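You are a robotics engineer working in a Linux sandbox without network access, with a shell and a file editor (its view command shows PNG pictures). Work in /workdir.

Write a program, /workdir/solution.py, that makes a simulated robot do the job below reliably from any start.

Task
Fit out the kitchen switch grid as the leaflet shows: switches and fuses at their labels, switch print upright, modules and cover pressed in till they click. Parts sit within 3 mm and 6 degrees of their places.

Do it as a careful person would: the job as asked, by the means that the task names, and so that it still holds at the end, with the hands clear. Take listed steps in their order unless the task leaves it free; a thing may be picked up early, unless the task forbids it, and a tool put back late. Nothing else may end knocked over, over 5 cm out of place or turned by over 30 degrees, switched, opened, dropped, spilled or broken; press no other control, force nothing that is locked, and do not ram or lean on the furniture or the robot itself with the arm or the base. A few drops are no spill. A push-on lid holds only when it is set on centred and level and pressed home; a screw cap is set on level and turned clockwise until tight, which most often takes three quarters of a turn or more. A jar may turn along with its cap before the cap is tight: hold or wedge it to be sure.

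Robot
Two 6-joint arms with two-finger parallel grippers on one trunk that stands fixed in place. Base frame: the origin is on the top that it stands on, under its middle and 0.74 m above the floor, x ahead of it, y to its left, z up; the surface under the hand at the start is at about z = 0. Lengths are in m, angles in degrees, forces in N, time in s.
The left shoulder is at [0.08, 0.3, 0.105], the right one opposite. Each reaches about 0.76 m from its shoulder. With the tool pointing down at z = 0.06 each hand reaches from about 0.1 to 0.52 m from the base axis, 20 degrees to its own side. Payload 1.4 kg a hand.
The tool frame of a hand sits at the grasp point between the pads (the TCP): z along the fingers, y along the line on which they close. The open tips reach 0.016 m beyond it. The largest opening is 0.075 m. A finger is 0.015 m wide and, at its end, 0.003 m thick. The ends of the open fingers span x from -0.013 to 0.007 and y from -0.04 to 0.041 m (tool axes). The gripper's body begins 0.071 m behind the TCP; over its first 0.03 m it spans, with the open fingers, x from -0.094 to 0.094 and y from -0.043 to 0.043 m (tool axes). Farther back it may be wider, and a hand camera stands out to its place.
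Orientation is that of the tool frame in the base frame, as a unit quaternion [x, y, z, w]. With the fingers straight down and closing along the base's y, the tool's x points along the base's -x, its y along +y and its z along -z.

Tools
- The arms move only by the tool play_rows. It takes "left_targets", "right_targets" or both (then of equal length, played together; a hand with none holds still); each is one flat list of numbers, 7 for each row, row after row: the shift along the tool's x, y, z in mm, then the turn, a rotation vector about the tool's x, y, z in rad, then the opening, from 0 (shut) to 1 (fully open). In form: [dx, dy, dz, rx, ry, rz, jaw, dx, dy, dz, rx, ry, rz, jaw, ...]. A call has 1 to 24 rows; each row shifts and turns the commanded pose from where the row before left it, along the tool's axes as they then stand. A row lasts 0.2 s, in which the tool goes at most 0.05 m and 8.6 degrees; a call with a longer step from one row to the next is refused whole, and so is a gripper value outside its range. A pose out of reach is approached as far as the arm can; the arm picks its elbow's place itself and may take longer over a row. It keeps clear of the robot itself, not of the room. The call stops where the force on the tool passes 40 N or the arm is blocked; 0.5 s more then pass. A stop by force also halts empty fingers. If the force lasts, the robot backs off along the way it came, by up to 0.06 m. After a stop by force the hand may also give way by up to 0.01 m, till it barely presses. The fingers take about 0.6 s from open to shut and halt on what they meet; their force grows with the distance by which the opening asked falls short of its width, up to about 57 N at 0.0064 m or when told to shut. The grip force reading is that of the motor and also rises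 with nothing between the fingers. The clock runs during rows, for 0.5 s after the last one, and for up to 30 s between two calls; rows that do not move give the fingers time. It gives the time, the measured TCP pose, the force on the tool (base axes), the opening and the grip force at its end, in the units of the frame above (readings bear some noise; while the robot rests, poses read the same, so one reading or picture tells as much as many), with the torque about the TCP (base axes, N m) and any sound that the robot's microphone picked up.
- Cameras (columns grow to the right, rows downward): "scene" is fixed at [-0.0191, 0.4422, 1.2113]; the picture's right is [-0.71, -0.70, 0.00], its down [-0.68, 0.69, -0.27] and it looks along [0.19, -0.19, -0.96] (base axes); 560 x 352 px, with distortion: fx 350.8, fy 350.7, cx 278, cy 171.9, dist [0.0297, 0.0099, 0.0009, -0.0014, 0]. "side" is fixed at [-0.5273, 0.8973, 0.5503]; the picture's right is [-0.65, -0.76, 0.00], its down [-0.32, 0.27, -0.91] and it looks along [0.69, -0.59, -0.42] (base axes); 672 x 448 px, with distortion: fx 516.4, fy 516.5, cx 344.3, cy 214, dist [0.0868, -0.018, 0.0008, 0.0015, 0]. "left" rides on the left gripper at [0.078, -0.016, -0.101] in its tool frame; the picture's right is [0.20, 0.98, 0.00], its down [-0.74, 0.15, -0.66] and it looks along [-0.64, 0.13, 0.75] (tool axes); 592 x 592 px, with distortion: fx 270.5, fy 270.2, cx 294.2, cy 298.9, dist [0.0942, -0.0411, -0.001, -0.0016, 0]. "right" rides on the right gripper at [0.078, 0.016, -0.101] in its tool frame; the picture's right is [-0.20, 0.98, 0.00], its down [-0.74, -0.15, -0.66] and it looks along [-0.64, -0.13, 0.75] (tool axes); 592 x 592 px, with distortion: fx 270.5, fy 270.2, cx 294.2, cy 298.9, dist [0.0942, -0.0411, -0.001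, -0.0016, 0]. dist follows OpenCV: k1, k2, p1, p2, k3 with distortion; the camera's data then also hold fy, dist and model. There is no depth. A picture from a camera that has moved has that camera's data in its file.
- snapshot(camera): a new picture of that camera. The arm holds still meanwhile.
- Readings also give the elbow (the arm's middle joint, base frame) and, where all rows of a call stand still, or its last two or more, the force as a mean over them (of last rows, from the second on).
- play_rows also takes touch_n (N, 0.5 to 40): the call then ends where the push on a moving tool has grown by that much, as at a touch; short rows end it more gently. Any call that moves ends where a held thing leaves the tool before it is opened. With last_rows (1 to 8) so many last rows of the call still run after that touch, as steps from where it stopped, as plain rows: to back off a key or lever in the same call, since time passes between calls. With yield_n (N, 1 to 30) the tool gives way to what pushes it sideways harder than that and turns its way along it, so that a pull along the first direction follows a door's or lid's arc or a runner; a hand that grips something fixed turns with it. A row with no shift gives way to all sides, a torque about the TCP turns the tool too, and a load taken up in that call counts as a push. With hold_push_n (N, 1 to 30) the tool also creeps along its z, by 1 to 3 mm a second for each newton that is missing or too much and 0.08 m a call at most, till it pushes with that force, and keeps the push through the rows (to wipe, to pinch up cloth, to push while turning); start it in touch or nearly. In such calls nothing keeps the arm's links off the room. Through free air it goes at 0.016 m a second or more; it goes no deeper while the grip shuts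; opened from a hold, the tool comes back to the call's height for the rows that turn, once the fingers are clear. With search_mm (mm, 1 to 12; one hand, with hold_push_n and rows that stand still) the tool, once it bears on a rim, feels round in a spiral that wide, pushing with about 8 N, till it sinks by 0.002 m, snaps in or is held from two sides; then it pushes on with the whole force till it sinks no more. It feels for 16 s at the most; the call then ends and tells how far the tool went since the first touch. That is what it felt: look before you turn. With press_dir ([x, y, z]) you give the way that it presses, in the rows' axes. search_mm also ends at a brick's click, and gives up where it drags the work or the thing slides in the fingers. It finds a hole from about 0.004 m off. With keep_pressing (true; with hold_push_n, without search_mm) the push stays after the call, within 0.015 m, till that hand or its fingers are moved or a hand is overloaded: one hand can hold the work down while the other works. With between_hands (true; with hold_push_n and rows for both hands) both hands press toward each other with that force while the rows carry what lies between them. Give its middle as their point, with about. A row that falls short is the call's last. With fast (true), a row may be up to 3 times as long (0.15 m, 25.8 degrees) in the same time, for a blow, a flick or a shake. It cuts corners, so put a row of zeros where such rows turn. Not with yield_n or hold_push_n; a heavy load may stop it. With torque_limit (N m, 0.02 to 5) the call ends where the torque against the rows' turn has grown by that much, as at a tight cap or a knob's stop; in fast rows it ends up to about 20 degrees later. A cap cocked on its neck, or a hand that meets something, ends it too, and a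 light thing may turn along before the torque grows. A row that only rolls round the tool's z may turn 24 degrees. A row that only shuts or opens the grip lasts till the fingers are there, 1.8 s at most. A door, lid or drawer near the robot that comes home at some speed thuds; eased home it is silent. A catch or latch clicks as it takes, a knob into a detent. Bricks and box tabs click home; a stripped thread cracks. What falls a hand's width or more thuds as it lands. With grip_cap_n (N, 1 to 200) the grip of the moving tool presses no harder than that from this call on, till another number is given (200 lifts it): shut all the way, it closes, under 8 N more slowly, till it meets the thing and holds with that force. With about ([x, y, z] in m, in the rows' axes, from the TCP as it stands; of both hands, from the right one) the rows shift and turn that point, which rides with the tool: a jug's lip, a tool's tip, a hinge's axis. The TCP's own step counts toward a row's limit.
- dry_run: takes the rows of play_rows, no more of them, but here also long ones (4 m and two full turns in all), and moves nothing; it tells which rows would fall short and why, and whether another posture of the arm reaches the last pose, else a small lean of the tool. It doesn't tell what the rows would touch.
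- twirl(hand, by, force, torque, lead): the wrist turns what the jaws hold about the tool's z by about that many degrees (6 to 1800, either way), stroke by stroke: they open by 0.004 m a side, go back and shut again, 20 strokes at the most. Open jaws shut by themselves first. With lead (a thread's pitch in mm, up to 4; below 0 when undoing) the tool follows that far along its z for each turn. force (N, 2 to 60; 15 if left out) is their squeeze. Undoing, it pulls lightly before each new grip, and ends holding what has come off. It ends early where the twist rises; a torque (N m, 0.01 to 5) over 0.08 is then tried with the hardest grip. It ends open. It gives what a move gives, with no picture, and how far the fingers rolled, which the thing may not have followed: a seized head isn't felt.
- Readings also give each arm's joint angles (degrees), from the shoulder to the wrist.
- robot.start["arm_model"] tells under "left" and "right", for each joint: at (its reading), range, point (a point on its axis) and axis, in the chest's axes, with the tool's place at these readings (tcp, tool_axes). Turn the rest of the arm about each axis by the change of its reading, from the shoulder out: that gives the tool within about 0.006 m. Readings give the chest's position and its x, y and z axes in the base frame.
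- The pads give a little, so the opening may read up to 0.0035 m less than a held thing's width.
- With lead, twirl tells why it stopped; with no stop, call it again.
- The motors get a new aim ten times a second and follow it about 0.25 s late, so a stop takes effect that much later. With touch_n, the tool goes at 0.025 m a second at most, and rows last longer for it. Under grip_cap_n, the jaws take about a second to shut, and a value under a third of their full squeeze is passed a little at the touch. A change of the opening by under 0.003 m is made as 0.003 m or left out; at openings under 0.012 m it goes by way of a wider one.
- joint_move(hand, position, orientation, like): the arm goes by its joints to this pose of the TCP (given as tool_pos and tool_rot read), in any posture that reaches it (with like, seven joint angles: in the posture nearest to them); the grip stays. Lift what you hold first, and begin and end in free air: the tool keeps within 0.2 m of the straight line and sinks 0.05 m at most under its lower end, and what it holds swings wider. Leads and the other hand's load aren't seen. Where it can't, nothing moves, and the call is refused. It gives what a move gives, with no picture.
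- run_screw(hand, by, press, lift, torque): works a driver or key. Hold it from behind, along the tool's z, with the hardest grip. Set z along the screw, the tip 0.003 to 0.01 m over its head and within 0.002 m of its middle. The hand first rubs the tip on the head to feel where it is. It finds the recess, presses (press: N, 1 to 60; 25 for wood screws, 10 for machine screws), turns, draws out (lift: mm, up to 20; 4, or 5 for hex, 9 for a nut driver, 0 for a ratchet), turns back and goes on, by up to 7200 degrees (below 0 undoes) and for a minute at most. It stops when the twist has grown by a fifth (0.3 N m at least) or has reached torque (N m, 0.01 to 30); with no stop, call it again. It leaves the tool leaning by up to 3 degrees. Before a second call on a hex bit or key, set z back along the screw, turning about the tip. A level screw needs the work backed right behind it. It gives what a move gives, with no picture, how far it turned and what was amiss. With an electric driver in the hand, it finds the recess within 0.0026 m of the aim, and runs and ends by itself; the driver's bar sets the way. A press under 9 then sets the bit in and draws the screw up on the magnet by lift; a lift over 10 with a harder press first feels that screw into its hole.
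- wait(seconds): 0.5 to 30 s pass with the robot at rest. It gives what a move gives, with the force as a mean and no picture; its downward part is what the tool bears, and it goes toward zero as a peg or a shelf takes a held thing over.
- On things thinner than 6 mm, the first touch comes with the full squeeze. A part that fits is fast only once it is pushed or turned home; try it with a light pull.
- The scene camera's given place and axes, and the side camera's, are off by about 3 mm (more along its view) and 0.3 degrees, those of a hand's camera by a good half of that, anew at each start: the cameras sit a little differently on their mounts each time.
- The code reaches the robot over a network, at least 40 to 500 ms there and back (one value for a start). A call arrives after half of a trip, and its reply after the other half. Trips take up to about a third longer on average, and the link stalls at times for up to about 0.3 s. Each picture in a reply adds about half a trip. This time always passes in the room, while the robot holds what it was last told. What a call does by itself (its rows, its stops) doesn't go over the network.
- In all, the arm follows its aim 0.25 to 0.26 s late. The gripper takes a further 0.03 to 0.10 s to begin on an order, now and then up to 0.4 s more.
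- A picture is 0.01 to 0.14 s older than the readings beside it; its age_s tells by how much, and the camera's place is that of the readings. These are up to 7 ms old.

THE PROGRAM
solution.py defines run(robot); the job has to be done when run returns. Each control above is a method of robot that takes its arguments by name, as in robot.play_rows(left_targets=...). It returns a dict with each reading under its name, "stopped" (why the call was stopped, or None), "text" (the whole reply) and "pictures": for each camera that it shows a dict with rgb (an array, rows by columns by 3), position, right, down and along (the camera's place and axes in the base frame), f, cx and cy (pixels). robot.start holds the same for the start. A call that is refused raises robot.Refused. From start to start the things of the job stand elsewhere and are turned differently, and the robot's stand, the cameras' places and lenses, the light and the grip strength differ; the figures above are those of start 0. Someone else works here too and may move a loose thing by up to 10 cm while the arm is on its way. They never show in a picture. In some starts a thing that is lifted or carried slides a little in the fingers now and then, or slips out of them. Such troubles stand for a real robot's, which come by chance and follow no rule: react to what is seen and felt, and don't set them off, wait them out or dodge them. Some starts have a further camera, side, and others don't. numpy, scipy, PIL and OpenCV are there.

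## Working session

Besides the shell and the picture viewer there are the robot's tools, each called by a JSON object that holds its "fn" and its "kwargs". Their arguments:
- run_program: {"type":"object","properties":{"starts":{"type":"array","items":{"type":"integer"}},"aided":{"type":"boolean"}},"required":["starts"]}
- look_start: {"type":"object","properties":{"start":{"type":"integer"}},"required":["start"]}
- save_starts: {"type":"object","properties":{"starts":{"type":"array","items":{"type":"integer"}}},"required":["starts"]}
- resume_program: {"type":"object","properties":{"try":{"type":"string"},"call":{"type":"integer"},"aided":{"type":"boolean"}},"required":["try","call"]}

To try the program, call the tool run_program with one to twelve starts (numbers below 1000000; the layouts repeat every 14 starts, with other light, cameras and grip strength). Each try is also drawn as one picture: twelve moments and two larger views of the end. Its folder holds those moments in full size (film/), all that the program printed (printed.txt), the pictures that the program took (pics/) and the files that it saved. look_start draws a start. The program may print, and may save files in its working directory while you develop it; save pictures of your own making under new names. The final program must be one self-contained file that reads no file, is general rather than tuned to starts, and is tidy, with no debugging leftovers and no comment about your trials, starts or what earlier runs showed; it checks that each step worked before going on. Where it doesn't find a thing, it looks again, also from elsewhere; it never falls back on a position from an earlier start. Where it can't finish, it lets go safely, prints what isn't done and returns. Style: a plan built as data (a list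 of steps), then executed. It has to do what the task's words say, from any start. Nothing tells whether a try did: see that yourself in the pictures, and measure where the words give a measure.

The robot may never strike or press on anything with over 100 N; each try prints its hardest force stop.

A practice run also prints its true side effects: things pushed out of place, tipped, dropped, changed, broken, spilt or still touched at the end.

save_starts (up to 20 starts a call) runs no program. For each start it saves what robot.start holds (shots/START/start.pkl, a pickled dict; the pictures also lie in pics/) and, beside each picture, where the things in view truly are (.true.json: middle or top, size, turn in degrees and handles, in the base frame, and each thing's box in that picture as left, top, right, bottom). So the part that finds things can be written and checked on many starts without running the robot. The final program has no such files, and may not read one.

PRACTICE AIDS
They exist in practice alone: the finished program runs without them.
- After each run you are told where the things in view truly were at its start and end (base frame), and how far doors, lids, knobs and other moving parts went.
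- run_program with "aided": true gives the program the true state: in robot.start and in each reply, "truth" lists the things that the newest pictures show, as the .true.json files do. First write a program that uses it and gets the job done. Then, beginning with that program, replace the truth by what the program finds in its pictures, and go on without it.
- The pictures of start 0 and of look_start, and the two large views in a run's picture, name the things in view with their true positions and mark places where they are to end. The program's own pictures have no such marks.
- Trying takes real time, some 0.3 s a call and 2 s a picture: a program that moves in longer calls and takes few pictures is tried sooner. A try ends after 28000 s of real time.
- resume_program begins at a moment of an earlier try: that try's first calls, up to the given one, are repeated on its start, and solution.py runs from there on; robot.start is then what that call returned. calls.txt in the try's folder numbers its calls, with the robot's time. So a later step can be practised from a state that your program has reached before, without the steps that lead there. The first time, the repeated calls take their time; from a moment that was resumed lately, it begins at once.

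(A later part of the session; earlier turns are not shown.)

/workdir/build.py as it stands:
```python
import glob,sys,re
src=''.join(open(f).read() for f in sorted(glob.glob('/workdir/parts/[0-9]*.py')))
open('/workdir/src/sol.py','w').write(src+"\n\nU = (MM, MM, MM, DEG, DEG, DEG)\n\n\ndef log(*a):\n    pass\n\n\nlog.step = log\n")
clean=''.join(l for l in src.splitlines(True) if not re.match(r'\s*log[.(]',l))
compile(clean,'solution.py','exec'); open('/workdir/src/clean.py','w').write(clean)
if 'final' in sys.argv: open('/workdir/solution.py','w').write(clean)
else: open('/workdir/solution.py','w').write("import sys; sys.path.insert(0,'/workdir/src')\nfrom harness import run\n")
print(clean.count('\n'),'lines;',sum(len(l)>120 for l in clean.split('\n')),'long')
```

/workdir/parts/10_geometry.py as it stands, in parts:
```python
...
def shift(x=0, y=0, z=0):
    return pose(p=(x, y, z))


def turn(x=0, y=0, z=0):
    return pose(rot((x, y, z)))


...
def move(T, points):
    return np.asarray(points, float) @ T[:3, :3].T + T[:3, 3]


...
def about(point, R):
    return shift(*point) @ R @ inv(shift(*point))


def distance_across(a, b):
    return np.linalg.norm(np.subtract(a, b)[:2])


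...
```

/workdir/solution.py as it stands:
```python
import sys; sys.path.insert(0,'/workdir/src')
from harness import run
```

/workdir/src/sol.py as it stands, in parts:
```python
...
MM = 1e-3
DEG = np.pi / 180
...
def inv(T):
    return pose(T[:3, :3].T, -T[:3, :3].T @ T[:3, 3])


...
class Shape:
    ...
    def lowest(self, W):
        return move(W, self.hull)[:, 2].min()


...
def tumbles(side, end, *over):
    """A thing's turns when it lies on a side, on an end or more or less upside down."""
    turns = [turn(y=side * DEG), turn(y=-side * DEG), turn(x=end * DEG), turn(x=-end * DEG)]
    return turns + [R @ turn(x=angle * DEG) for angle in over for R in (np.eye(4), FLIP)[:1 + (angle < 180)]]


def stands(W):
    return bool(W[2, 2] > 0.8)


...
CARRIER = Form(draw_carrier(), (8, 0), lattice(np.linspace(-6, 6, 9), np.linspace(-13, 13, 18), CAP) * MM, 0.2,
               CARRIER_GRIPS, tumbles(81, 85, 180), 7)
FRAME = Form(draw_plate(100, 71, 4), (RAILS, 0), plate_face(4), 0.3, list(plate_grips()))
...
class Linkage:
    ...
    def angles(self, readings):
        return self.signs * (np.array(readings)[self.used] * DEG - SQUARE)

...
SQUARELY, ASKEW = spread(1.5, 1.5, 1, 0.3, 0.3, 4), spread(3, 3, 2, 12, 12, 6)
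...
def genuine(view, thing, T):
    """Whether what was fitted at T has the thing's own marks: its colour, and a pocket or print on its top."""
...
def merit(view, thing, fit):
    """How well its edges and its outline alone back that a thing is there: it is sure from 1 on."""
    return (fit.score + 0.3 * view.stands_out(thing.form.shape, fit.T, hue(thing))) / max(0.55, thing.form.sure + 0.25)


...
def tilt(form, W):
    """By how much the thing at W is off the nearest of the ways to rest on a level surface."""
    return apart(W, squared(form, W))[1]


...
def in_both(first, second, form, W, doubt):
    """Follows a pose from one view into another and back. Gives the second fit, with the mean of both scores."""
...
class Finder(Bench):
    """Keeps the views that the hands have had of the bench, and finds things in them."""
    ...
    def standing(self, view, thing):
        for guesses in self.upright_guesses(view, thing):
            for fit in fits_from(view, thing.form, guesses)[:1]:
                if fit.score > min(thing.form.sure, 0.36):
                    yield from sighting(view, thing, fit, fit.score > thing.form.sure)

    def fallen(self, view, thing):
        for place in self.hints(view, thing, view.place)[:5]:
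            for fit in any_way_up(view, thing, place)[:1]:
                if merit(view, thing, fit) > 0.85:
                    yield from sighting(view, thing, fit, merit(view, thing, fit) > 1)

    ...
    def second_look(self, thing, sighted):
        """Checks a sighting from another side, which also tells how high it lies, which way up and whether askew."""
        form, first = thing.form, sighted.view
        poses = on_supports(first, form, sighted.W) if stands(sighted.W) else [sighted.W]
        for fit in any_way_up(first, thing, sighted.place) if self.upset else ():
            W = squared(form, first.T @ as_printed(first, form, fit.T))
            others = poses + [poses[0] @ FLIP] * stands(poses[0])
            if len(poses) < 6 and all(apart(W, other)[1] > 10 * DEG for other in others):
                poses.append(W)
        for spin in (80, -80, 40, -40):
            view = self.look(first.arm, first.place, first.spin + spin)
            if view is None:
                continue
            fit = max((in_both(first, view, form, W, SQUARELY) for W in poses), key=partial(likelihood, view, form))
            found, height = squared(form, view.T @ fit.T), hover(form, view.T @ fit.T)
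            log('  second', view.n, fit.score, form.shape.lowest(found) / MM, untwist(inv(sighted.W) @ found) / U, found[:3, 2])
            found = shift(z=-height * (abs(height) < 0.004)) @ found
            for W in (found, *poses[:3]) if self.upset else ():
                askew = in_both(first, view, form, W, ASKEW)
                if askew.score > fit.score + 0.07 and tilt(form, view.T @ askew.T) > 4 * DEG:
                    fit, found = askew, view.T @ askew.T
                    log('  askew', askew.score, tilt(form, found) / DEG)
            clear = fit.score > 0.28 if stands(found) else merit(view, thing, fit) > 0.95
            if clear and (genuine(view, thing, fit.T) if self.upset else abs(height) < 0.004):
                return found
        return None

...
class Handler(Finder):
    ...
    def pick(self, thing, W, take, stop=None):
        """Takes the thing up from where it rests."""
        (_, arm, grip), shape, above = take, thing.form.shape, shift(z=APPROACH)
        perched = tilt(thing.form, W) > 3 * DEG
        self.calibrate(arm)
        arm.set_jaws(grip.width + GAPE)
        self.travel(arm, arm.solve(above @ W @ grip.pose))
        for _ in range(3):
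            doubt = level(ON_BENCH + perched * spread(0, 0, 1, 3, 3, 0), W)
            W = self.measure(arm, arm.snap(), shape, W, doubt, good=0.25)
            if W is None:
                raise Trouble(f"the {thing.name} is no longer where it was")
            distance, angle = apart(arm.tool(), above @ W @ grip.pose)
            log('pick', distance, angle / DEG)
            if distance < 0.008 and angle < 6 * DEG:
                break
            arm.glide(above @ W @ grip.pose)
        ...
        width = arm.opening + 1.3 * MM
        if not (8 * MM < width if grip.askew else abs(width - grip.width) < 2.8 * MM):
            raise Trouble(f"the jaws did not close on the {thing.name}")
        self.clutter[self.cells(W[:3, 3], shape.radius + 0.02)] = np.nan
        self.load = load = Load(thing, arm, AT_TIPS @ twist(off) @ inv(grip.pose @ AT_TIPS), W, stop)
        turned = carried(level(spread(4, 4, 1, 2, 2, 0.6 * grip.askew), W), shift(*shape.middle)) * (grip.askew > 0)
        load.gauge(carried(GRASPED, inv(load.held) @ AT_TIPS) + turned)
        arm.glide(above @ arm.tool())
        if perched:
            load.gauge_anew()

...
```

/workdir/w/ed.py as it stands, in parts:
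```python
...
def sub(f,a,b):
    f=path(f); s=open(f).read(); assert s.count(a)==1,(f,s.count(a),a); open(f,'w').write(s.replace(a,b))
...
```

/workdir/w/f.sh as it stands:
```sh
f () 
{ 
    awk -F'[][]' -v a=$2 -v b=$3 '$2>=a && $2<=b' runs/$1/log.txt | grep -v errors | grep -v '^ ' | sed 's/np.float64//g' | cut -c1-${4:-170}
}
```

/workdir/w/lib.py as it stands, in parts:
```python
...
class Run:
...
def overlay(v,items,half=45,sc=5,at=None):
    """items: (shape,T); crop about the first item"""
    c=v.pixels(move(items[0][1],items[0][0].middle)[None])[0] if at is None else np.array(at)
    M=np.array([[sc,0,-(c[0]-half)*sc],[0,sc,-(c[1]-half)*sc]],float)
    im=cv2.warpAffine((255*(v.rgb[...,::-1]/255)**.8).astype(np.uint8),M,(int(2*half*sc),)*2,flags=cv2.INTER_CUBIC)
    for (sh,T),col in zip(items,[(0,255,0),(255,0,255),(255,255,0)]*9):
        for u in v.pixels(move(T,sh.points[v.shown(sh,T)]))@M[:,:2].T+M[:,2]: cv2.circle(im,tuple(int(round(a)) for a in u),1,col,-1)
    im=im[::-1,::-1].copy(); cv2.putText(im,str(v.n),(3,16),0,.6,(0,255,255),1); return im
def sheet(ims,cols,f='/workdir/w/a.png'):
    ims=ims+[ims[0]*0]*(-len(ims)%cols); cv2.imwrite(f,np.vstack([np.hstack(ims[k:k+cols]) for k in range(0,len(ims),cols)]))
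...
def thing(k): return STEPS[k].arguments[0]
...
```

View /workdir/w/a.png

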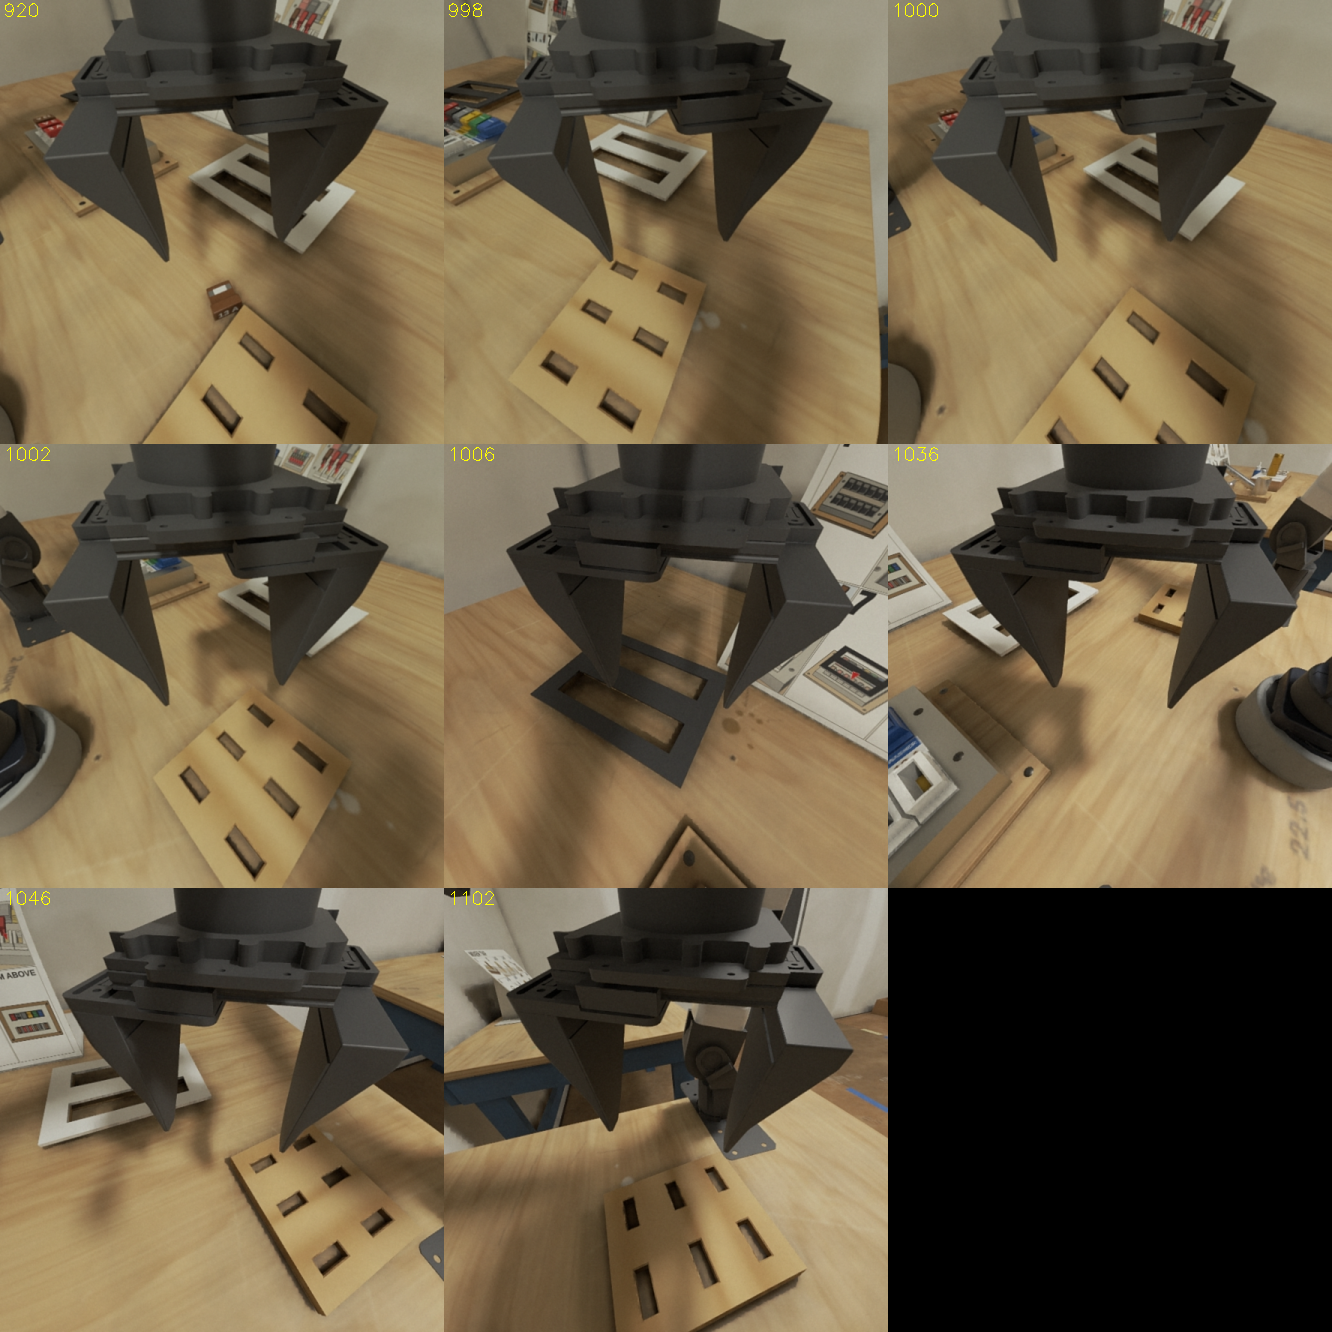

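```bash
cd /workdir && grep -n 'PRACTICE DROP\|=== step 1[3-8]\|TROUBLE' runs/036_start123/log.txt | cut -c1-200 | sed -n '1,70p' | tail -42; ls runs/036_start123 | head -30; cat runs/036_start123/printed.txt | tail -5
```

```text
97:[142] PRACTICE DROP 4 3 [ 63.21 526.34 116.45] in grid frame [-222.67 -191.98   71.27]
98:[142] TROUBLE dropped for practice
355:[501] PRACTICE DROP 12 6 [268.01 150.44 131.14] in grid frame [156.51   7.51  85.79]
356:[501] TROUBLE dropped for practice
393:[537] === step 13 t 972.2 real 1847 MB 281 fit the oven's 13 A fuse carrier
405:[552] PRACTICE DROP 13 8 [261.79 -24.9  130.86] in grid frame [331.85  -1.86  85.55]
406:[552] TROUBLE dropped for practice
408:[554] === step 14 t 1006.2 real 1907 MB 393 fit the hob's 3 A fuse carrier
434:[595] === step 15 t 1071.1 real 2002 MB 396 fit the hood's 3 A fuse carrier
444:[612] PRACTICE DROP 15 6 [ 160.19 -102.5   122.34] in grid frame [ 407.93 -104.48   77.28]
445:[612] TROUBLE dropped for practice
447:[614] === step 13 t 1108.4 real 2055 MB 402 fit the oven's 13 A fuse carrier
490:[712] === step 15 t 1289.8 real 2390 MB 402 fit the hood's 3 A fuse carrier
532:[806] === step 16 t 1503.2 real 2767 MB 425 fit the microwave's 13 A fuse carrier
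544:[824] TROUBLE there is no way to bring the 13 A fuse carrier within reach
546:[826] === step 17 t 1565.4 real 2885 MB 431 fit the fridge's 5 A fuse carrier
568:[857] === step 18 t 1610.1 real 2971 MB 431 fit the washer's 13 A fuse carrier
577:[873] TROUBLE there is no way to bring the 13 A fuse carrier within reach
579:[875] === step 16 t 1669.7 real 3091 MB 431 fit the microwave's 13 A fuse carrier
626:[895] PRACTICE DROP 16 5 [238.5  -67.42 107.78] in grid frame [374.13 -26.29  62.59]
627:[895] TROUBLE dropped for practice
629:[897] === step 18 t 1765.9 real 3301 MB 441 fit the washer's 13 A fuse carrier
638:[915] PRACTICE DROP 18 7 [ 172.06 -152.47  129.24] in grid frame [458.01 -94.18  84.22]
639:[915] TROUBLE dropped for practice
641:[917] === step 16 t 1809.1 real 3374 MB 453 fit the microwave's 13 A fuse carrier
656:[937] TROUBLE the 13 A fuse carrier has slid in the fingers
659:[940] === step 16 t 1881.3 real 3509 MB 453 fit the microwave's 13 A fuse carrier
685:[990] === step 18 t 1969.3 real 3675 MB 453 fit the washer's 13 A fuse carrier
694:[1040] TROUBLE the 13 A fuse carrier is not to be seen
696:[1043] === step 18 t 2161.5 real 4022 MB 507 fit the washer's 13 A fuse carrier
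703:[1095] TROUBLE the 13 A fuse carrier is not to be seen
705:[1097] === step 18 t 2354.7 real 4355 MB 507 fit the washer's 13 A fuse carrier
711:[1142] TROUBLE the 13 A fuse carrier is not to be seen
713:[1144] === step 18 t 2512.9 real 4618 MB 520 fit the washer's 13 A fuse carrier
719:[1160] TROUBLE there is no way to bring the 13 A fuse carrier within reach
721:[1162] === step 18 t 2574.4 real 4713 MB 544 fit the washer's 13 A fuse carrier
729:[1188] TROUBLE the jaws did not close on the 13 A fuse carrier
731:[1190] === step 18 t 2639.9 real 4804 MB 547 fit the washer's 13 A fuse carrier
746:[1252] TROUBLE the 13 A fuse carrier is no longer where it was
calls.txt
ck00_0.pkl
ck01_16.pkl
ck02_45.pkl
ck03_77.pkl
ck04_129.pkl
ck04_211.pkl
ck05_144.pkl
ck06_177.pkl
ck07_241.pkl
ck08_281.pkl
ck09_369.pkl
ck10_399.pkl
ck11_433.pkl
ck12_485.pkl
ck12_503.pkl
ck13_537.pkl
ck13_614.pkl
ck14_554.pkl
ck15_595.pkl
ck15_712.pkl
ck16_806.pkl
ck16_875.pkl
ck16_917.pkl
ck16_940.pkl
ck17_826.pkl
ck18_1043.pkl
ck18_1097.pkl
ck18_1144.pkl
ck18_1162.pkl
Could not yet fit the washer's 13 A fuse carrier: the 13 A fuse carrier is not to be seen
Could not yet fit the washer's 13 A fuse carrier: there is no way to bring the 13 A fuse carrier within reach
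Could not yet fit the washer's 13 A fuse carrier: the jaws did not close on the 13 A fuse carrier
Could not yet fit the washer's 13 A fuse carrier: the 13 A fuse carrier is no longer where it was
Not done: fit the washer's 13 A fuse carrier; lay the locking frame on; press the cover on
```

```bash
cd /workdir && source w/f.sh && f 036_start122 880 1010 | grep -v 'measure\|drift\|miss '
```

```text
[884]     [ 0.12  0.17  9.28 -0.04  0.05 -0.17] [ 0.2 -0.3  0.2] 12
[885]     [ 0.22  0.34  1.13  0.1   0.04 -0.16] [0.1 0.5 1.7] 12
[886]     press 10 [230.16 289.26  77.19] [ 0.2 -1.4 10.4] 0
[887]     [ 0.44  0.54  0.2   0.18 -0.35 -0.  ] [ 0.7 -1.   1.5] 0
[890] lies 0.74 [ 0.11 -0.08  0.64  0.22  0.69  0.03]
[890] === step 17 t 1880.2 real 3459 MB 440 fit the fridge's 5 A fuse carrier
[890]   sighted 854 5 A fuse carrier [141.72 -89.24  22.59] 0 0.6061 True
[894]   sighted 894 5 A fuse carrier [140.51 -88.24  22.45] 0 0.5441 True
[896]   second 896 0.5348 7.5778 [-0.75  0.39 -0.27  0.    0.   -2.75] [-0. -0.  1.]
[896] 5 A fuse carrier [ 0.14 -0.09  0.01] -160.8691 ('left', (0.46889320081812214), 0) [-0. -0.  1.]
[899] pick 0.0018 0.6543
[903] opening 0.03 [0.4 1.3 2.9] [-0.   -0.    0.09 -0.    0.01  0.  ]
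[904] gauge 0.5 [ 0.06  0.27 -0.71 -0.22 -0.1   0.15] 0.03
[906] PRACTICE DROP 17 5 [154.41 -79.52 122.56] in grid frame [ 381.28 -114.27   77.76]
[906] TROUBLE dropped for practice
[908] === step 18 t 1917.5 real 3517 MB 440 fit the washer's 13 A fuse carrier
[908]   sighted 894 13 A fuse carrier [181.59 -58.85  14.62] 0 0.318 True
[911]   sighted 911 13 A fuse carrier [178.55 -57.44  23.61] 0 0.5057 True
[913]   second 913 0.3931 6.7196 [ 0.9   1.07 -2.29 -0.   -0.    0.6 ] [0. 0. 1.]
[913] 13 A fuse carrier [ 0.18 -0.06  0.01] -160.5897 ('left', (0.27591806242452865), 0) [0. 0. 1.]
[916] pick 0.0046 3.0386
[926] opening 0.0106 [1.5 2.  9.9] [ 0.12  0.    1.06 -0.    0.06  0.  ]
[926] TROUBLE the jaws did not close on the 13 A fuse carrier
[928] === step 17 t 1950.4 real 3574 MB 440 fit the fridge's 5 A fuse carrier
[928]   sighted 896 5 A fuse carrier [141.06 -88.11  21.95] 0 0.6214 True
[928]   sighted 852 5 A fuse carrier [141.2  -90.38  15.14] 0 0.6059 True
[928]   sighted 793 5 A fuse carrier [140.12 -88.17  16.48] 0 0.7186 True
[928]   sighted 791 5 A fuse carrier [138.74 -92.2   14.19] 0 0.6498 True
[928]   sighted 763 5 A fuse carrier [140.5  -89.51  22.46] 0 0.59 True
[928]   sighted 761 5 A fuse carrier [143.96 -91.08  15.27] 0 0.6467 True
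[928]   sighted 724 5 A fuse carrier [141.21 -89.36  22.34] 0 0.6146 True
[928]   sighted 722 5 A fuse carrier [141.66 -88.11  22.67] 0 0.5308 True
[928]   sighted 708 5 A fuse carrier [142.89 -87.04  15.57] 0 0.6251 True
[928]   sighted 706 5 A fuse carrier [141.52 -88.06  22.86] 0 0.6865 True
[928]   sighted 688 5 A fuse carrier [143.88 -88.5   13.97] 0 0.6768 True
[928]   sighted 686 5 A fuse carrier [141.62 -88.55  22.89] 0 0.6258 True
[928]   sighted 531 5 A fuse carrier [142.98 -91.    22.33] 0 0.5447 True
[928]   sighted 529 5 A fuse carrier [141.26 -89.79  22.18] 0 0.4817 True
[928]   sighted 490 5 A fuse carrier [141.03 -89.08  22.69] 0 0.5472 True
[928]   sighted 448 5 A fuse carrier [140.71 -89.21  21.27] 0 0.5893 True
[928]   sighted 913 5 A fuse carrier [141.79 -80.32  13.36] 0 0.4444 True
[931]   sighted 931 5 A fuse carrier [136.93 -82.37  35.53] 85 0.4752 True
[933]   second 933 0.3318 6.2959 [-0.83 29.23 13.23 84.84  6.09 -6.65] [-0. -0.  1.]
[935] 5 A fuse carrier [ 0.14 -0.08  0.01] -170.5474 ('left', (0.40937170940620105), 0) [-0. -0.  1.]
[938] pick 0.0077 1.6471
[943] opening 0.0099 [ 0.8 -2.2  5.8] [-0.2  -0.   -1.57  0.   -0.09  0.  ]
[943] TROUBLE the jaws did not close on the 5 A fuse carrier
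[945] === step 18 t 2010.3 real 3732 MB 449 fit the washer's 13 A fuse carrier
[948]   sighted 948 13 A fuse carrier [177.47 -56.08  23.53] 0 0.4898 True
[950]   second 950 0.3947 8.8523 [-0.51  0.98 -0.08 -0.   -0.   -1.45] [-0. -0.  1.]
[952] 13 A fuse carrier [ 0.18 -0.06  0.01] -160.1872 ('left', (1.0860877132891775), 0) [-0. -0.  1.]
[956] pick 0.0066 2.4066
[966] opening 0.0089 [-1.  -0.2  9.3] [ 0.09 -0.    0.28  0.    0.    0.  ]
[966] TROUBLE the jaws did not close on the 13 A fuse carrier
[968] === step 17 t 2050.7 real 3798 MB 449 fit the fridge's 5 A fuse carrier
[971]   sighted 971 5 A fuse carrier [139.83 -82.87  34.59] 85 0.5285 True
[973]   second 973 0.3893 13.7029 [ 0.58 21.12 16.32 85.    0.1  -0.1 ] [0. 0. 1.]
[973] 5 A fuse carrier [ 0.14 -0.09  0.01] -164.7355 ('left', (3.4470663161761337), 0) [0. 0. 1.]
[976] pick 0.0074 2.2417
[980] opening 0.0089 [1.3 1.2 6. ] [-0.13  0.    1.06 -0.    0.03 -0.  ]
[980] TROUBLE the jaws did not close on the 5 A fuse carrier
[982] === step 18 t 2079.4 real 3846 MB 449 fit the washer's 13 A fuse carrier
[982]   sighted 971 13 A fuse carrier [180.39 -60.84  23.82] 0 0.2986 True
[982]   sighted 931 13 A fuse carrier [175.72 -54.5   23.15] 0 0.2859 True
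[982]   sighted 854 13 A fuse carrier [ 160.59 -143.38   22.08] 0 0.5137 True
[982]   sighted 791 13 A fuse carrier [ 159.42 -143.39   20.66] 0 0.5556 True
[982]   sighted 763 13 A fuse carrier [ 159.53 -143.37   22.09] 0 0.5297 True
[982]   sighted 763 13 A fuse carrier [ 116.08 -158.51   22.62] 0 0.557 True
[982]   sighted 722 13 A fuse carrier [ 160.85 -143.21   21.68] 0 0.4654 True
[982]   sighted 722 13 A fuse carrier [ 117.38 -157.93   22.13] 0 0.5803 True
[982]   sighted 722 13 A fuse carrier [177.75 -56.67  22.15] 0 0.2934 True
[982]   sighted 708 13 A fuse carrier [ 118.04 -160.26   14.9 ] 0 0.6829 True
[982]   sighted 708 13 A fuse carrier [ 163.74 -144.27   13.15] 0 0.5917 True
[982]   sighted 706 13 A fuse carrier [ 160.53 -142.69   22.17] 0 0.5275 True
[982]   sighted 706 13 A fuse carrier [ 116.69 -158.8    20.98] 0 0.5849 True
[982]   sighted 688 13 A fuse carrier [ 117.47 -158.61   20.6 ] 0 0.6824 True
[982]   sighted 688 13 A fuse carrier [184.38 -73.52  22.86] 0 0.552 True
[982]   sighted 688 13 A fuse carrier [ 163.27 -144.33   14.6 ] 0 0.5571 True
[982]   sighted 529 13 A fuse carrier [184.72 -74.04  22.79] 0 0.5037 True
[982]   sighted 450 13 A fuse carrier [187.3  -74.97  15.79] 0 0.6438 True
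[982]   sighted 448 13 A fuse carrier [ 159.31 -150.12   15.08] 0 0.5239 True
[982]   sighted 448 13 A fuse carrier [184.58 -72.97  22.44] 0 0.5647 True
[982]   sighted 448 13 A fuse carrier [ 116.6  -158.04   21.73] 0 0.5288 True
[982]   sighted 410 13 A fuse carrier [184.06 -73.92  22.  ] 0 0.5416 True
[982]   sighted 973 13 A fuse carrier [192.07 -54.06   2.64] 81 0.3899 False
[982]   sighted 971 13 A fuse carrier [181.54 -66.02  28.04] 0 0.4031 False
[982]   sighted 950 13 A fuse carrier [186.97 -57.31  12.3 ] 180 0.3639 False
[985]   sighted 985 13 A fuse carrier [178.29 -50.33  22.6 ] 0 0.4583 True
[985]   sighted 985 13 A fuse carrier [179.26 -54.05  29.76] 0 0.4459 True
[985]   sighted 985 13 A fuse carrier [179.08 -52.4   25.43] 0 0.5228 True
[991]   sighted 991 13 A fuse carrier [ 212.2  -121.19    9.38] 0 0.416 False
[991]   sighted 991 13 A fuse carrier [180.66 -59.45  34.48] 0 0.4724 True
[1010]   sighted 1010 13 A fuse carrier [347.48 269.52   0.88] 0 0.4659 False
```

```bash
cd /workdir && grep -H 'slipped out' runs/0[1-3]*/log.txt | cut -c1-150 | head -40; echo; grep -c '' runs/0[23]*/printed.txt | wc -l
```

```text
74
```

```bash
cd /workdir/w && cat > t18.py <<'E'
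from lib import *
r=Run(36,122)
ims=[]
form=CARRIER
for a,b,p,yaw in ((911,913,(178.55,-57.44,23.61),-160.6),(931,933,(140,-83,22),-165),(948,950,(177.5,-56,23.5),-160),(971,973,(140,-83,22),-165)):
    first,view=r.view(a),r.view(b)
    W0=shift(*np.array(p)*MM)@turn(z=yaw*DEG)@shift(*-form.shape.middle)
    res=[]
    for ang in (0,20,-20,35,-35,50,-50):
        W=W0@about(form.shape.middle,turn(x=ang*DEG))
        f=in_both(first,view,form,W,ASKEW); F=view.T@f.T
        res.append((f.score,ang,f))
        print(a,ang,round(f.score,2),move(F,form.shape.middle)/MM,round(np.arccos(F[2,2])/DEG),round(form.shape.lowest(F)/MM,1),round(merit(view,thing(18),f),2),genuine(view,thing(18 if p[0]>160 else 17),f.T))
    f=max(res,key=lambda x:x[0])[2]
    ims+=[overlay(view,[(form.shape,f.T)],50,3),overlay(first,[(form.shape,inv(first.T)@view.T@f.T)],50,3)]
sheet(ims,4)
E
python t18.py
```

```text
911 0 0.39 [183.67 -62.99   6.24] 23 -12.7 0.89 True
911 20 0.35 [184.22 -63.76   6.11] 34 -14.0 0.79 True
911 -20 0.39 [184.34 -67.97  11.34] 34 -8.8 0.96 True
911 35 0.36 [185.76 -66.49   6.06] 47 -14.4 0.82 True
911 -35 0.4 [184.77 -68.19  10.32] 41 -10.1 1.0 True
911 50 0.36 [185.56 -66.57   6.59] 48 -13.9 0.82 True
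911 -50 0.4 [180.53 -67.04  19.  ] 65 -0.3 0.98 True
931 0 0.31 [139.24 -84.41  16.7 ] 60 -3.1 0.55 True
931 20 0.31 [140.44 -85.36  14.31] 44 -6.2 0.55 True
931 -20 0.42 [140.6  -84.65  21.79] 40 1.8 0.71 True
931 35 0.35 [137.68 -84.9   20.74] 64 1.3 0.64 True
931 -35 0.37 [140.01 -84.72  23.21] 36 3.1 0.61 True
931 50 0.38 [136.8  -83.9   22.54] 71 4.1 0.68 True
931 -50 0.6 [139.79 -85.37  24.35] 51 4.5 1.02 True
948 0 0.28 [177.72 -70.08  28.42] 34 8.4 0.74 True
948 20 0.36 [185.39 -65.44   4.03] 41 -16.4 0.8 True
948 -20 0.38 [186.1  -66.45   5.54] 25 -13.3 0.88 True
948 35 0.35 [185.2  -65.26   4.37] 47 -16.1 0.79 True
948 -35 0.35 [181.91 -65.99  13.57] 49 -6.9 0.88 True
948 50 0.37 [184.93 -65.2    5.  ] 50 -15.4 0.82 True
948 -50 0.36 [186.7  -66.69   1.51] 56 -18.6 0.85 True
971 0 0.35 [139.42 -84.33  23.98] 6 8.1 0.61 True
971 20 0.32 [139.26 -83.86  18.61] 38 -1.7 0.6 True
971 -20 0.34 [144.81 -90.98   9.2 ] 30 -10.5 0.61 True
971 35 0.3 [141.31 -85.64  14.4 ] 49 -6.1 0.56 True
971 -35 0.33 [143.99 -87.     8.03] 47 -12.5 0.58 True
971 50 0.32 [140.67 -85.44  16.08] 55 -4.1 0.59 True
971 -50 0.49 [141.41 -83.32  22.95] 54 3.1 0.84 True
```

View /workdir/w/a.png

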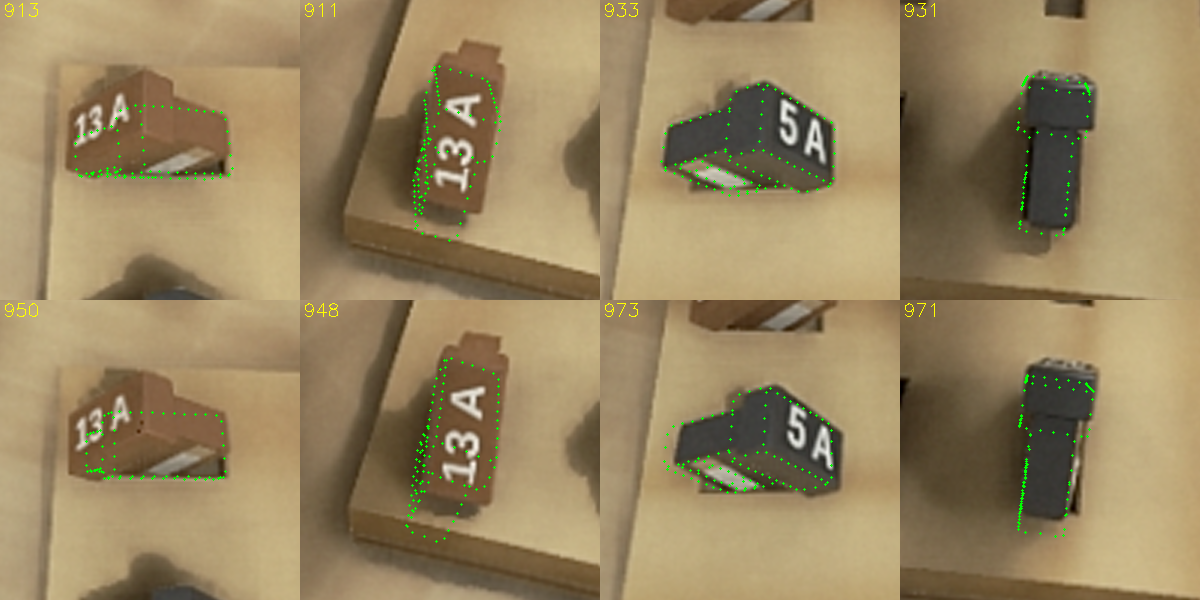

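```bash
cd /workdir && grep -H 'TROUBLE' runs/0{2[0-9],30,35}*/log.txt 2>/dev/null | grep -v practice | cut -c1-150 | head -70; cat runs/030*/printed.txt | head -30
```

```text
runs/020_start17/log.txt:[604] TROUBLE the fuse module is no longer where it was
runs/020_start17/log.txt:[653] TROUBLE the fuse module is not to be seen
runs/020_start17/log.txt:[878] TROUBLE the 13 A fuse carrier does not go in
runs/020_start17/log.txt:[956] TROUBLE the 13 A fuse carrier does not go in
runs/020_start17/log.txt:[1183] TROUBLE the cover is not to be seen
runs/020_start17/log.txt:[1233] TROUBLE the cover is not to be seen
runs/020_start17/log.txt:[1282] TROUBLE the cover is not to be seen
runs/020_start17/log.txt:[1331] TROUBLE the cover is not to be seen
runs/020_start17/log.txt:[1380] TROUBLE the cover is not to be seen
runs/020_start17/log.txt:[1429] TROUBLE the cover is not to be seen
runs/020_start17/log.txt:[1480] TROUBLE the cover is not to be seen
runs/020_start17/log.txt:[1531] TROUBLE the cover is not to be seen
runs/020_start20/log.txt:[64] TROUBLE stopped in row 4 (right hand): the held thing left the tool; the commanded pose is now the measured one
runs/020_start20/log.txt:[124] TROUBLE the hob switch is not to be seen
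runs/020_start20/log.txt:[172] TROUBLE the hob switch is not to be seen
runs/020_start20/log.txt:[220] TROUBLE the hob switch is not to be seen
runs/020_start20/log.txt:[267] TROUBLE the hob switch is not to be seen
runs/020_start20/log.txt:[277] TROUBLE stopped in row 9 (left hand): the force on the tool passed its limit at 40 N (the readings are from after the s
runs/020_start20/log.txt:[322] TROUBLE the hob switch is not to be seen
runs/020_start20/log.txt:[365] TROUBLE the hob switch is not to be seen
runs/020_start26/log.txt:[268] TROUBLE stopped in row 6 (left hand): the held thing left the tool; the commanded pose is now the measured one
runs/020_start26/log.txt:[309] TROUBLE the fuse module is no longer where it was
runs/020_start26/log.txt:[514] TROUBLE the fuse module is not to be seen
runs/020_start26/log.txt:[558] TROUBLE the fuse module is not to be seen
runs/020_start26/log.txt:[604] TROUBLE the fuse module is not to be seen
runs/020_start26/log.txt:[650] TROUBLE the fuse module is not to be seen
runs/020_start26/log.txt:[696] TROUBLE the fuse module is not to be seen
runs/020_start26/log.txt:[742] TROUBLE the fuse module is not to be seen
runs/020_start26/log.txt:[788] TROUBLE the fuse module is not to be seen
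runs/020_start26/log.txt:[831] TROUBLE the fuse module is not to be seen
runs/021_start5/log.txt:[158] TROUBLE 3 
runs/021_start5/log.txt:[265] TROUBLE 5 the fridge switch is not to be seen
runs/021_start5/log.txt:[298] TROUBLE 16 the arm fell short
runs/021_start8/log.txt:[162] TROUBLE 3 the hood switch is no longer where it was
runs/023_start20/log.txt:[159] TROUBLE the oven switch is not to be seen
runs/023_start20/log.txt:[233] TROUBLE the jaws did not close on the hood switch
runs/023_start20/log.txt:[785] TROUBLE stopped in row 1 (right hand): the force on the tool passed its limit at 40 N (the readings are from after the 
runs/023_start20/log.txt:[928] TROUBLE the 3 A fuse carrier does not go in
runs/023_start20/log.txt:[1010] TROUBLE the 3 A fuse carrier does not go in
runs/023_start20/log.txt:[1209] TROUBLE there is no way to bring the 13 A fuse carrier within reach
runs/023_start26/log.txt:[119] TROUBLE there is no way to bring the oven switch within reach
runs/023_start26/log.txt:[172] TROUBLE the hood switch is not to be seen
runs/023_start26/log.txt:[191] TROUBLE there is no way to bring the oven switch within reach
runs/023_start26/log.txt:[243] TROUBLE there is no way to bring the hood switch within reach
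runs/023_start26/log.txt:[321] TROUBLE the oven switch is not to be seen
runs/023_start26/log.txt:[365] TROUBLE there is no way to bring the hood switch within reach
runs/023_start26/log.txt:[410] TROUBLE the oven switch is not to be seen
runs/023_start26/log.txt:[457] TROUBLE there is no way to bring the hood switch within reach
runs/023_start26/log.txt:[505] TROUBLE the oven switch is not to be seen
runs/023_start26/log.txt:[597] TROUBLE there is no way to bring the hood switch within reach
runs/023_start26/log.txt:[697] TROUBLE the oven switch is no longer where it was
runs/023_start26/log.txt:[732] TROUBLE there is no way to bring the hood switch within reach
runs/023_start26/log.txt:[790] TROUBLE the oven switch is not to be seen
runs/023_start26/log.txt:[809] TROUBLE the jaws did not close on the hood switch
runs/025_start20/log.txt:[135] TROUBLE the oven switch has slid in the fingers
runs/025_start20/log.txt:[394] TROUBLE there is no way to bring the fridge switch within reach
runs/025_start20/log.txt:[400] TROUBLE there is no way to bring the fridge switch within reach
runs/025_start20/log.txt:[444] TROUBLE the fridge switch is not to be seen
runs/025_start20/log.txt:[450] TROUBLE there is no way to bring the fridge switch within reach
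runs/025_start20/log.txt:[493] TROUBLE the fridge switch is not to be seen
runs/025_start20/log.txt:[500] TROUBLE there is no way to bring the fridge switch within reach
runs/025_start20/log.txt:[545] TROUBLE the fridge switch is not to be seen
runs/025_start26/log.txt:[133] TROUBLE the oven switch has slid in the fingers
runs/025_start26/log.txt:[352] TROUBLE there is no way to bring the fridge switch within reach
runs/025_start26/log.txt:[361] TROUBLE there is no way to bring the fridge switch within reach
runs/025_start26/log.txt:[403] TROUBLE the fridge switch is not to be seen
runs/025_start26/log.txt:[410] TROUBLE there is no way to bring the fridge switch within reach
runs/025_start26/log.txt:[451] TROUBLE the fridge switch is not to be seen
runs/025_start26/log.txt:[459] TROUBLE there is no way to bring the fridge switch within reach
runs/025_start26/log.txt:[501] TROUBLE the fridge switch is not to be seen
The grid is fitted out.
Could not yet fit the hob switch: the jaws did not close on the hob switch
Could not yet fit the washer's fuse module: the fuse module is not to be seen
The grid is fitted out.
Could not yet fit the microwave switch: the microwave switch is no longer where it was
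Could not yet fit the oven's fuse module: the jaws did not close on the fuse module
Could not yet fit the hob's fuse module: there is no way to bring the fuse module within reach
Could not yet fit the hood's fuse module: there is no way to bring the fuse module within reach
Could not yet fit the hob's fuse module: there is no way to bring the fuse module within reach
Could not yet fit the hood's fuse module: there is no way to bring the fuse module within reach
Could not yet fit the hood's fuse module: there is no way to bring the fuse module within reach
Could not yet fit the hood's fuse module: there is no way to bring the fuse module within reach
Could not yet fit the hood's fuse module: the fuse module is not to be seen
Could not yet fit the hood's fuse module: there is no way to bring the fuse module within reach
Could not yet fit the hood's fuse module: the fuse module is not to be seen
Could not yet fit the hood's fuse module: there is no way to bring the fuse module within reach
Not done: fit the hood's fuse module; fit the oven's 13 A fuse carrier; fit the hob's 3 A fuse carrier; fit the hood's 3 A fuse carrier; fit the microwave's 13 A fuse carrier; fit the fridge's 5 A fuse carrier; fit the washer's 13 A fuse carrier; lay the locking frame on; press the cover on
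Could not yet fit the oven switch: the oven switch is no longer where it was
The grid is fitted out.
The grid is fitted out.
Could not yet press the cover on: the cover has slid in the fingers
The grid is fitted out.
```

```bash
cd /workdir/w && cat ed.py && python - <<'E'
from ed import *
sub('40',"CARRIER_GRIPS, tumbles(81, 85, 180), 7)","CARRIER_GRIPS, tumbles(81, 85, 48, 180), 7)")
sub('40','''"""A thing's turns when it lies on a side, on an end or more or less upside down."""''','''"""A thing's turns when it lies on a side, on an end, or tipped endwise by these further angles."""''')
sub('65',"""            clear = fit.score > 0.28 if stands(found) else merit(view, thing, fit) > 0.95
            if clear and (genuine(view, thing, fit.T) if self.upset else abs(height) < 0.004):
""","""            clear = fit.score > 0.28 if stands(found) else merit(view, thing, fit) > 0.95
            rests = form.shape.lowest(found) > -0.004 if self.upset else abs(height) < 0.004
            if clear and rests and (genuine(view, thing, fit.T) or not self.upset):
""")
E
cd .. && python build.py && cd w && cat > t19.py <<'E'
from lib import *
import types
sol.log=lambda *a: print('   ',*[round(float(x),3) if isinstance(x,(float,np.floating)) else x for x in a])
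r=Run(36,122)
ims=[]
form=CARRIER
for a,b,p,k in ((911,913,(181.59,-58.85,14.62),18),(931,933,(141.79,-80.32,13.36),17),(948,950,(178,-57,20),18),(971,973,(140,-83,22),17)):
    first,view=r.view(a),r.view(b)
    job=Finder.__new__(Finder); job.upset=True; job.grid=shift(0.23,0.3,0.044); job.arms=[]
    first.place=np.array(p)*MM; first.arm=None; first.spin=0
    it=iter([view,None,None,None]); job.look=lambda *a: next(it)
    th=thing(k)
    S=[s for s in [*job.standing(first,th),*job.fallen(first,th)] if distance_across(s.place,first.place)<0.03]
    S=[s for s in S if s.sure] or S
    W=job.second_look(th,S[0])
    print(a,'->',None if W is None else (move(W,form.shape.middle)/MM,round(np.arccos(W[2,2])/DEG),form.shape.lowest(W)/MM))
    if W is not None: ims+=[overlay(view,[(form.shape,inv(view.T)@W)],50,3),overlay(first,[(form.shape,inv(first.T)@W)],50,3)]
sheet(ims,4)
E
python t19.py
```

```text
import glob
def path(f): return glob.glob('/workdir/parts/'+f+'*')[0]
def sub(f,a,b):
    f=path(f); s=open(f).read(); assert s.count(a)==1,(f,s.count(a),a); open(f,'w').write(s.replace(a,b))
def cut(f,a,b,new):
    f=path(f); s=open(f).read(); assert s.count(a)==1,(f,s.count(a),a); i=s.index(a); j=s.index(b,i+1) if b else len(s); open(f,'w').write(s[:i]+new+s[j:])
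2067 lines; 0 long
      sighted 911 13 A fuse carrier [177.58 -57.89  23.75] 0 0.505 True
      sighted 911 13 A fuse carrier [178.73 -61.32  26.38] 0 0.575 True
      sighted 911 13 A fuse carrier [179.96 -66.64  32.83] 48 0.634 True
      second 913 0.526 11.867 [ 1.72 21.02 12.81 48.    0.22  0.5 ] [-0.25  0.7   0.67]
911 -> (array([179.12, -68.11,  31.73]), 48, np.float64(11.867092742135704))
      sighted 931 5 A fuse carrier [138.72 -85.98  26.77] 48 0.592 True
      second 933 0.511 5.67 [ 1.25 -0.9  -0.84  0.   -2.33 -2.1 ] [ 0.22 -0.71  0.67]
931 -> (array([139.33, -85.72,  25.53]), 48, np.float64(5.669851094414528))
      sighted 948 13 A fuse carrier [176.99 -56.79  23.31] 0 0.486 True
      sighted 948 13 A fuse carrier [178.2  -60.09  25.83] 0 0.565 True
      sighted 948 13 A fuse carrier [179.83 -64.86  33.02] 48 0.642 True
      sighted 948 13 A fuse carrier [ 201.18 -128.37   21.77] 48 0.521 True
      second 950 0.492 3.747 [-1.02 22.59  5.12 48.    0.56  1.26] [-0.29  0.69  0.67]
948 -> (array([181.96, -67.45,  19.86]), 48, np.float64(0.0))
      sighted 971 5 A fuse carrier [140.96 -86.58  25.18] 48 0.597 True
      second 973 0.564 4.783 [ 0.18 -0.05 -0.73 -0.   -1.06 -0.96] [ 0.16 -0.72  0.67]
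971 -> (array([140.75, -86.1 ,  24.64]), 48, np.float64(4.783045149445067))
```

View /workdir/w/a.png

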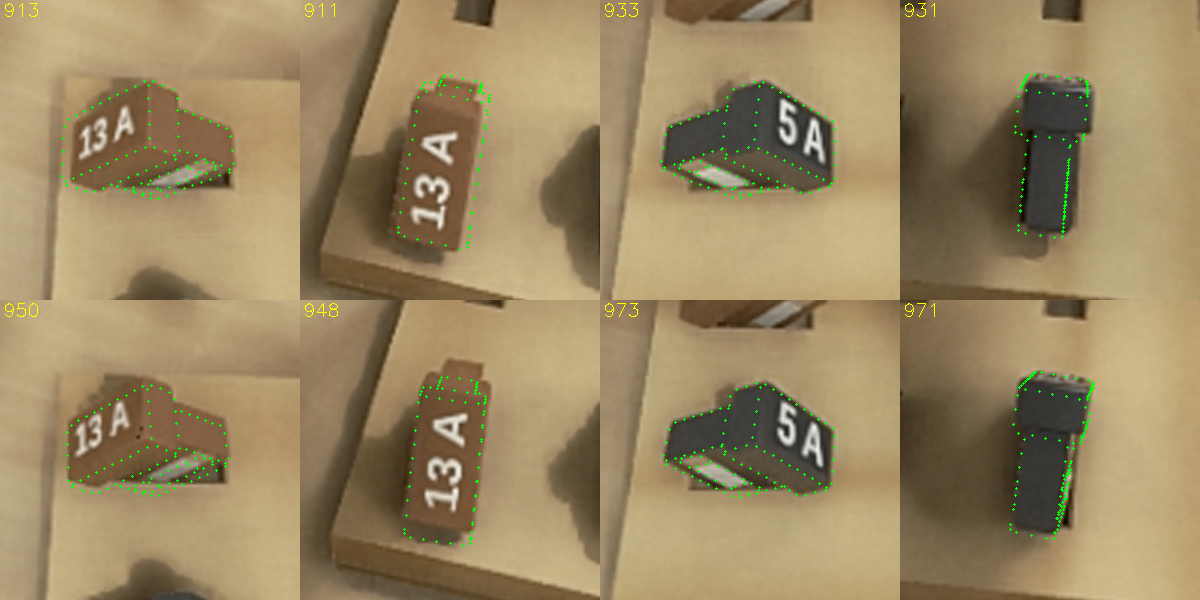

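```bash
cd /workdir/w && python - <<'E'
from ed import *
sub('70',"perched = tilt(thing.form, W) > 3 * DEG\n","fallen = not stands(W) or tilt(thing.form, W) > 3 * DEG\n")
sub('70',"ON_BENCH + perched * spread","ON_BENCH + fallen * spread")
sub('70',"        if perched:\n","        if fallen:\n")
E
cd .. && python build.py && ls runs/036_start122/ck1[78]* && echo '{"resume":"/workdir/runs/036_start122/ck18_908.pkl"}' > cfg.json && sed -n 904,910p runs/036_start122/calls.txt
```

```text
2067 lines; 0 long
runs/036_start122/ck17_1042.pkl
runs/036_start122/ck17_1165.pkl
runs/036_start122/ck17_890.pkl
runs/036_start122/ck17_928.pkl
runs/036_start122/ck17_968.pkl
runs/036_start122/ck18_1157.pkl
runs/036_start122/ck18_1292.pkl
runs/036_start122/ck18_1309.pkl
runs/036_start122/ck18_908.pkl
runs/036_start122/ck18_945.pkl
runs/036_start122/ck18_982.pkl
904 1909.3 s snapshot
905 1911.3 s play_rows
906 1914.9 s play_rows
907 1915.9 s play_rows
908 1917.5 s play_rows
909 1923.9 s play_rows
910 1924.9 s joint_move
```

{"fn": "resume_program", "kwargs": {"try": "036_start122", "call": 908}}

```text
start 122: the program ran to its end; ended at 2611 s after 291 calls; force stops 0; side effects: none; picture: runs/037_start122/film.png
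truly, at the start (base frame, m): thirteen amp fuse carrier middle [0.157, -0.147, 0.023], turned -161.0 degrees; three amp fuse carrier middle [0.095, -0.106, 0.023], turned -161.0 degrees; three amp fuse carrier middle [0.2, -0.132, 0.023], turned -161.0 degrees; thirteen amp fuse carrier middle [0.182, -0.077, 0.023], turned -161.0 degrees; five amp fuse carrier middle [0.138, -0.092, 0.023], turned -161.0 degrees; thirteen amp fuse carrier middle [0.113, -0.161, 0.023], turned -161.0 degrees; locking frame middle [0.428, 0.62, 0.018], turned -86.0 degrees; oven switch module middle [0.302, 0.539, 0.019], turned -74.0 degrees; hob switch module middle [0.114, 0.487, 0.019], turned -128.0 degrees; hood switch module middle [0.306, 0.656, 0.019], turned -100.0 degrees; microwave switch module middle [0.1, 0.57, 0.019], turned -114.0 degrees; fridge switch module middle [0.18, 0.543, 0.019], turned -75.0 degrees; washer switch module middle [0.399, 0.442, 0.019], turned -121.0 degrees; fuse module middle [0.197, 0.123, 0.017], turned -113.0 degrees; fuse module middle [0.114, 0.134, 0.017], turned -77.0 degrees; fuse module middle [0.093, 0.068, 0.017], turned -61.0 degrees
truly, at the end (base frame, m): thirteen amp fuse carrier middle [0.231, 0.287, 0.053], turned -90.0 degrees; three amp fuse carrier middle [0.231, 0.313, 0.053], turned 90.0 degrees; three amp fuse carrier middle [0.231, 0.339, 0.053], turned 90.0 degrees; thirteen amp fuse carrier middle [0.231, 0.235, 0.054], turned -89.0 degrees; five amp fuse carrier middle [0.231, 0.261, 0.053], turned 90.0 degrees; thirteen amp fuse carrier middle [0.231, 0.365, 0.053], turned 90.0 degrees; locking frame middle [0.265, 0.299, 0.049], turned 90.0 degrees; oven switch module middle [0.299, 0.365, 0.043], turned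 -90.0 degrees; hob switch module middle [0.299, 0.339, 0.043], turned -90.0 degrees; hood switch module middle [0.299, 0.313, 0.043], turned -90.0 degrees; microwave switch module middle [0.299, 0.287, 0.043], turned -90.0 degrees; fridge switch module middle [0.299, 0.261, 0.043], turned -90.0 degrees; washer switch module middle [0.299, 0.235, 0.043], turned -90.0 degrees; fuse module middle [0.231, 0.287, 0.041], turned 89.0 degrees; fuse module middle [0.231, 0.261, 0.041], turned 89.0 degrees; fuse module middle [0.231, 0.235, 0.042], turned -91.0 degrees
Could not yet fit the fridge's 5 A fuse carrier: stopped in row 7 (left hand): the held thing left the tool; the commanded pose is now the measured one
The grid is fitted out.
```

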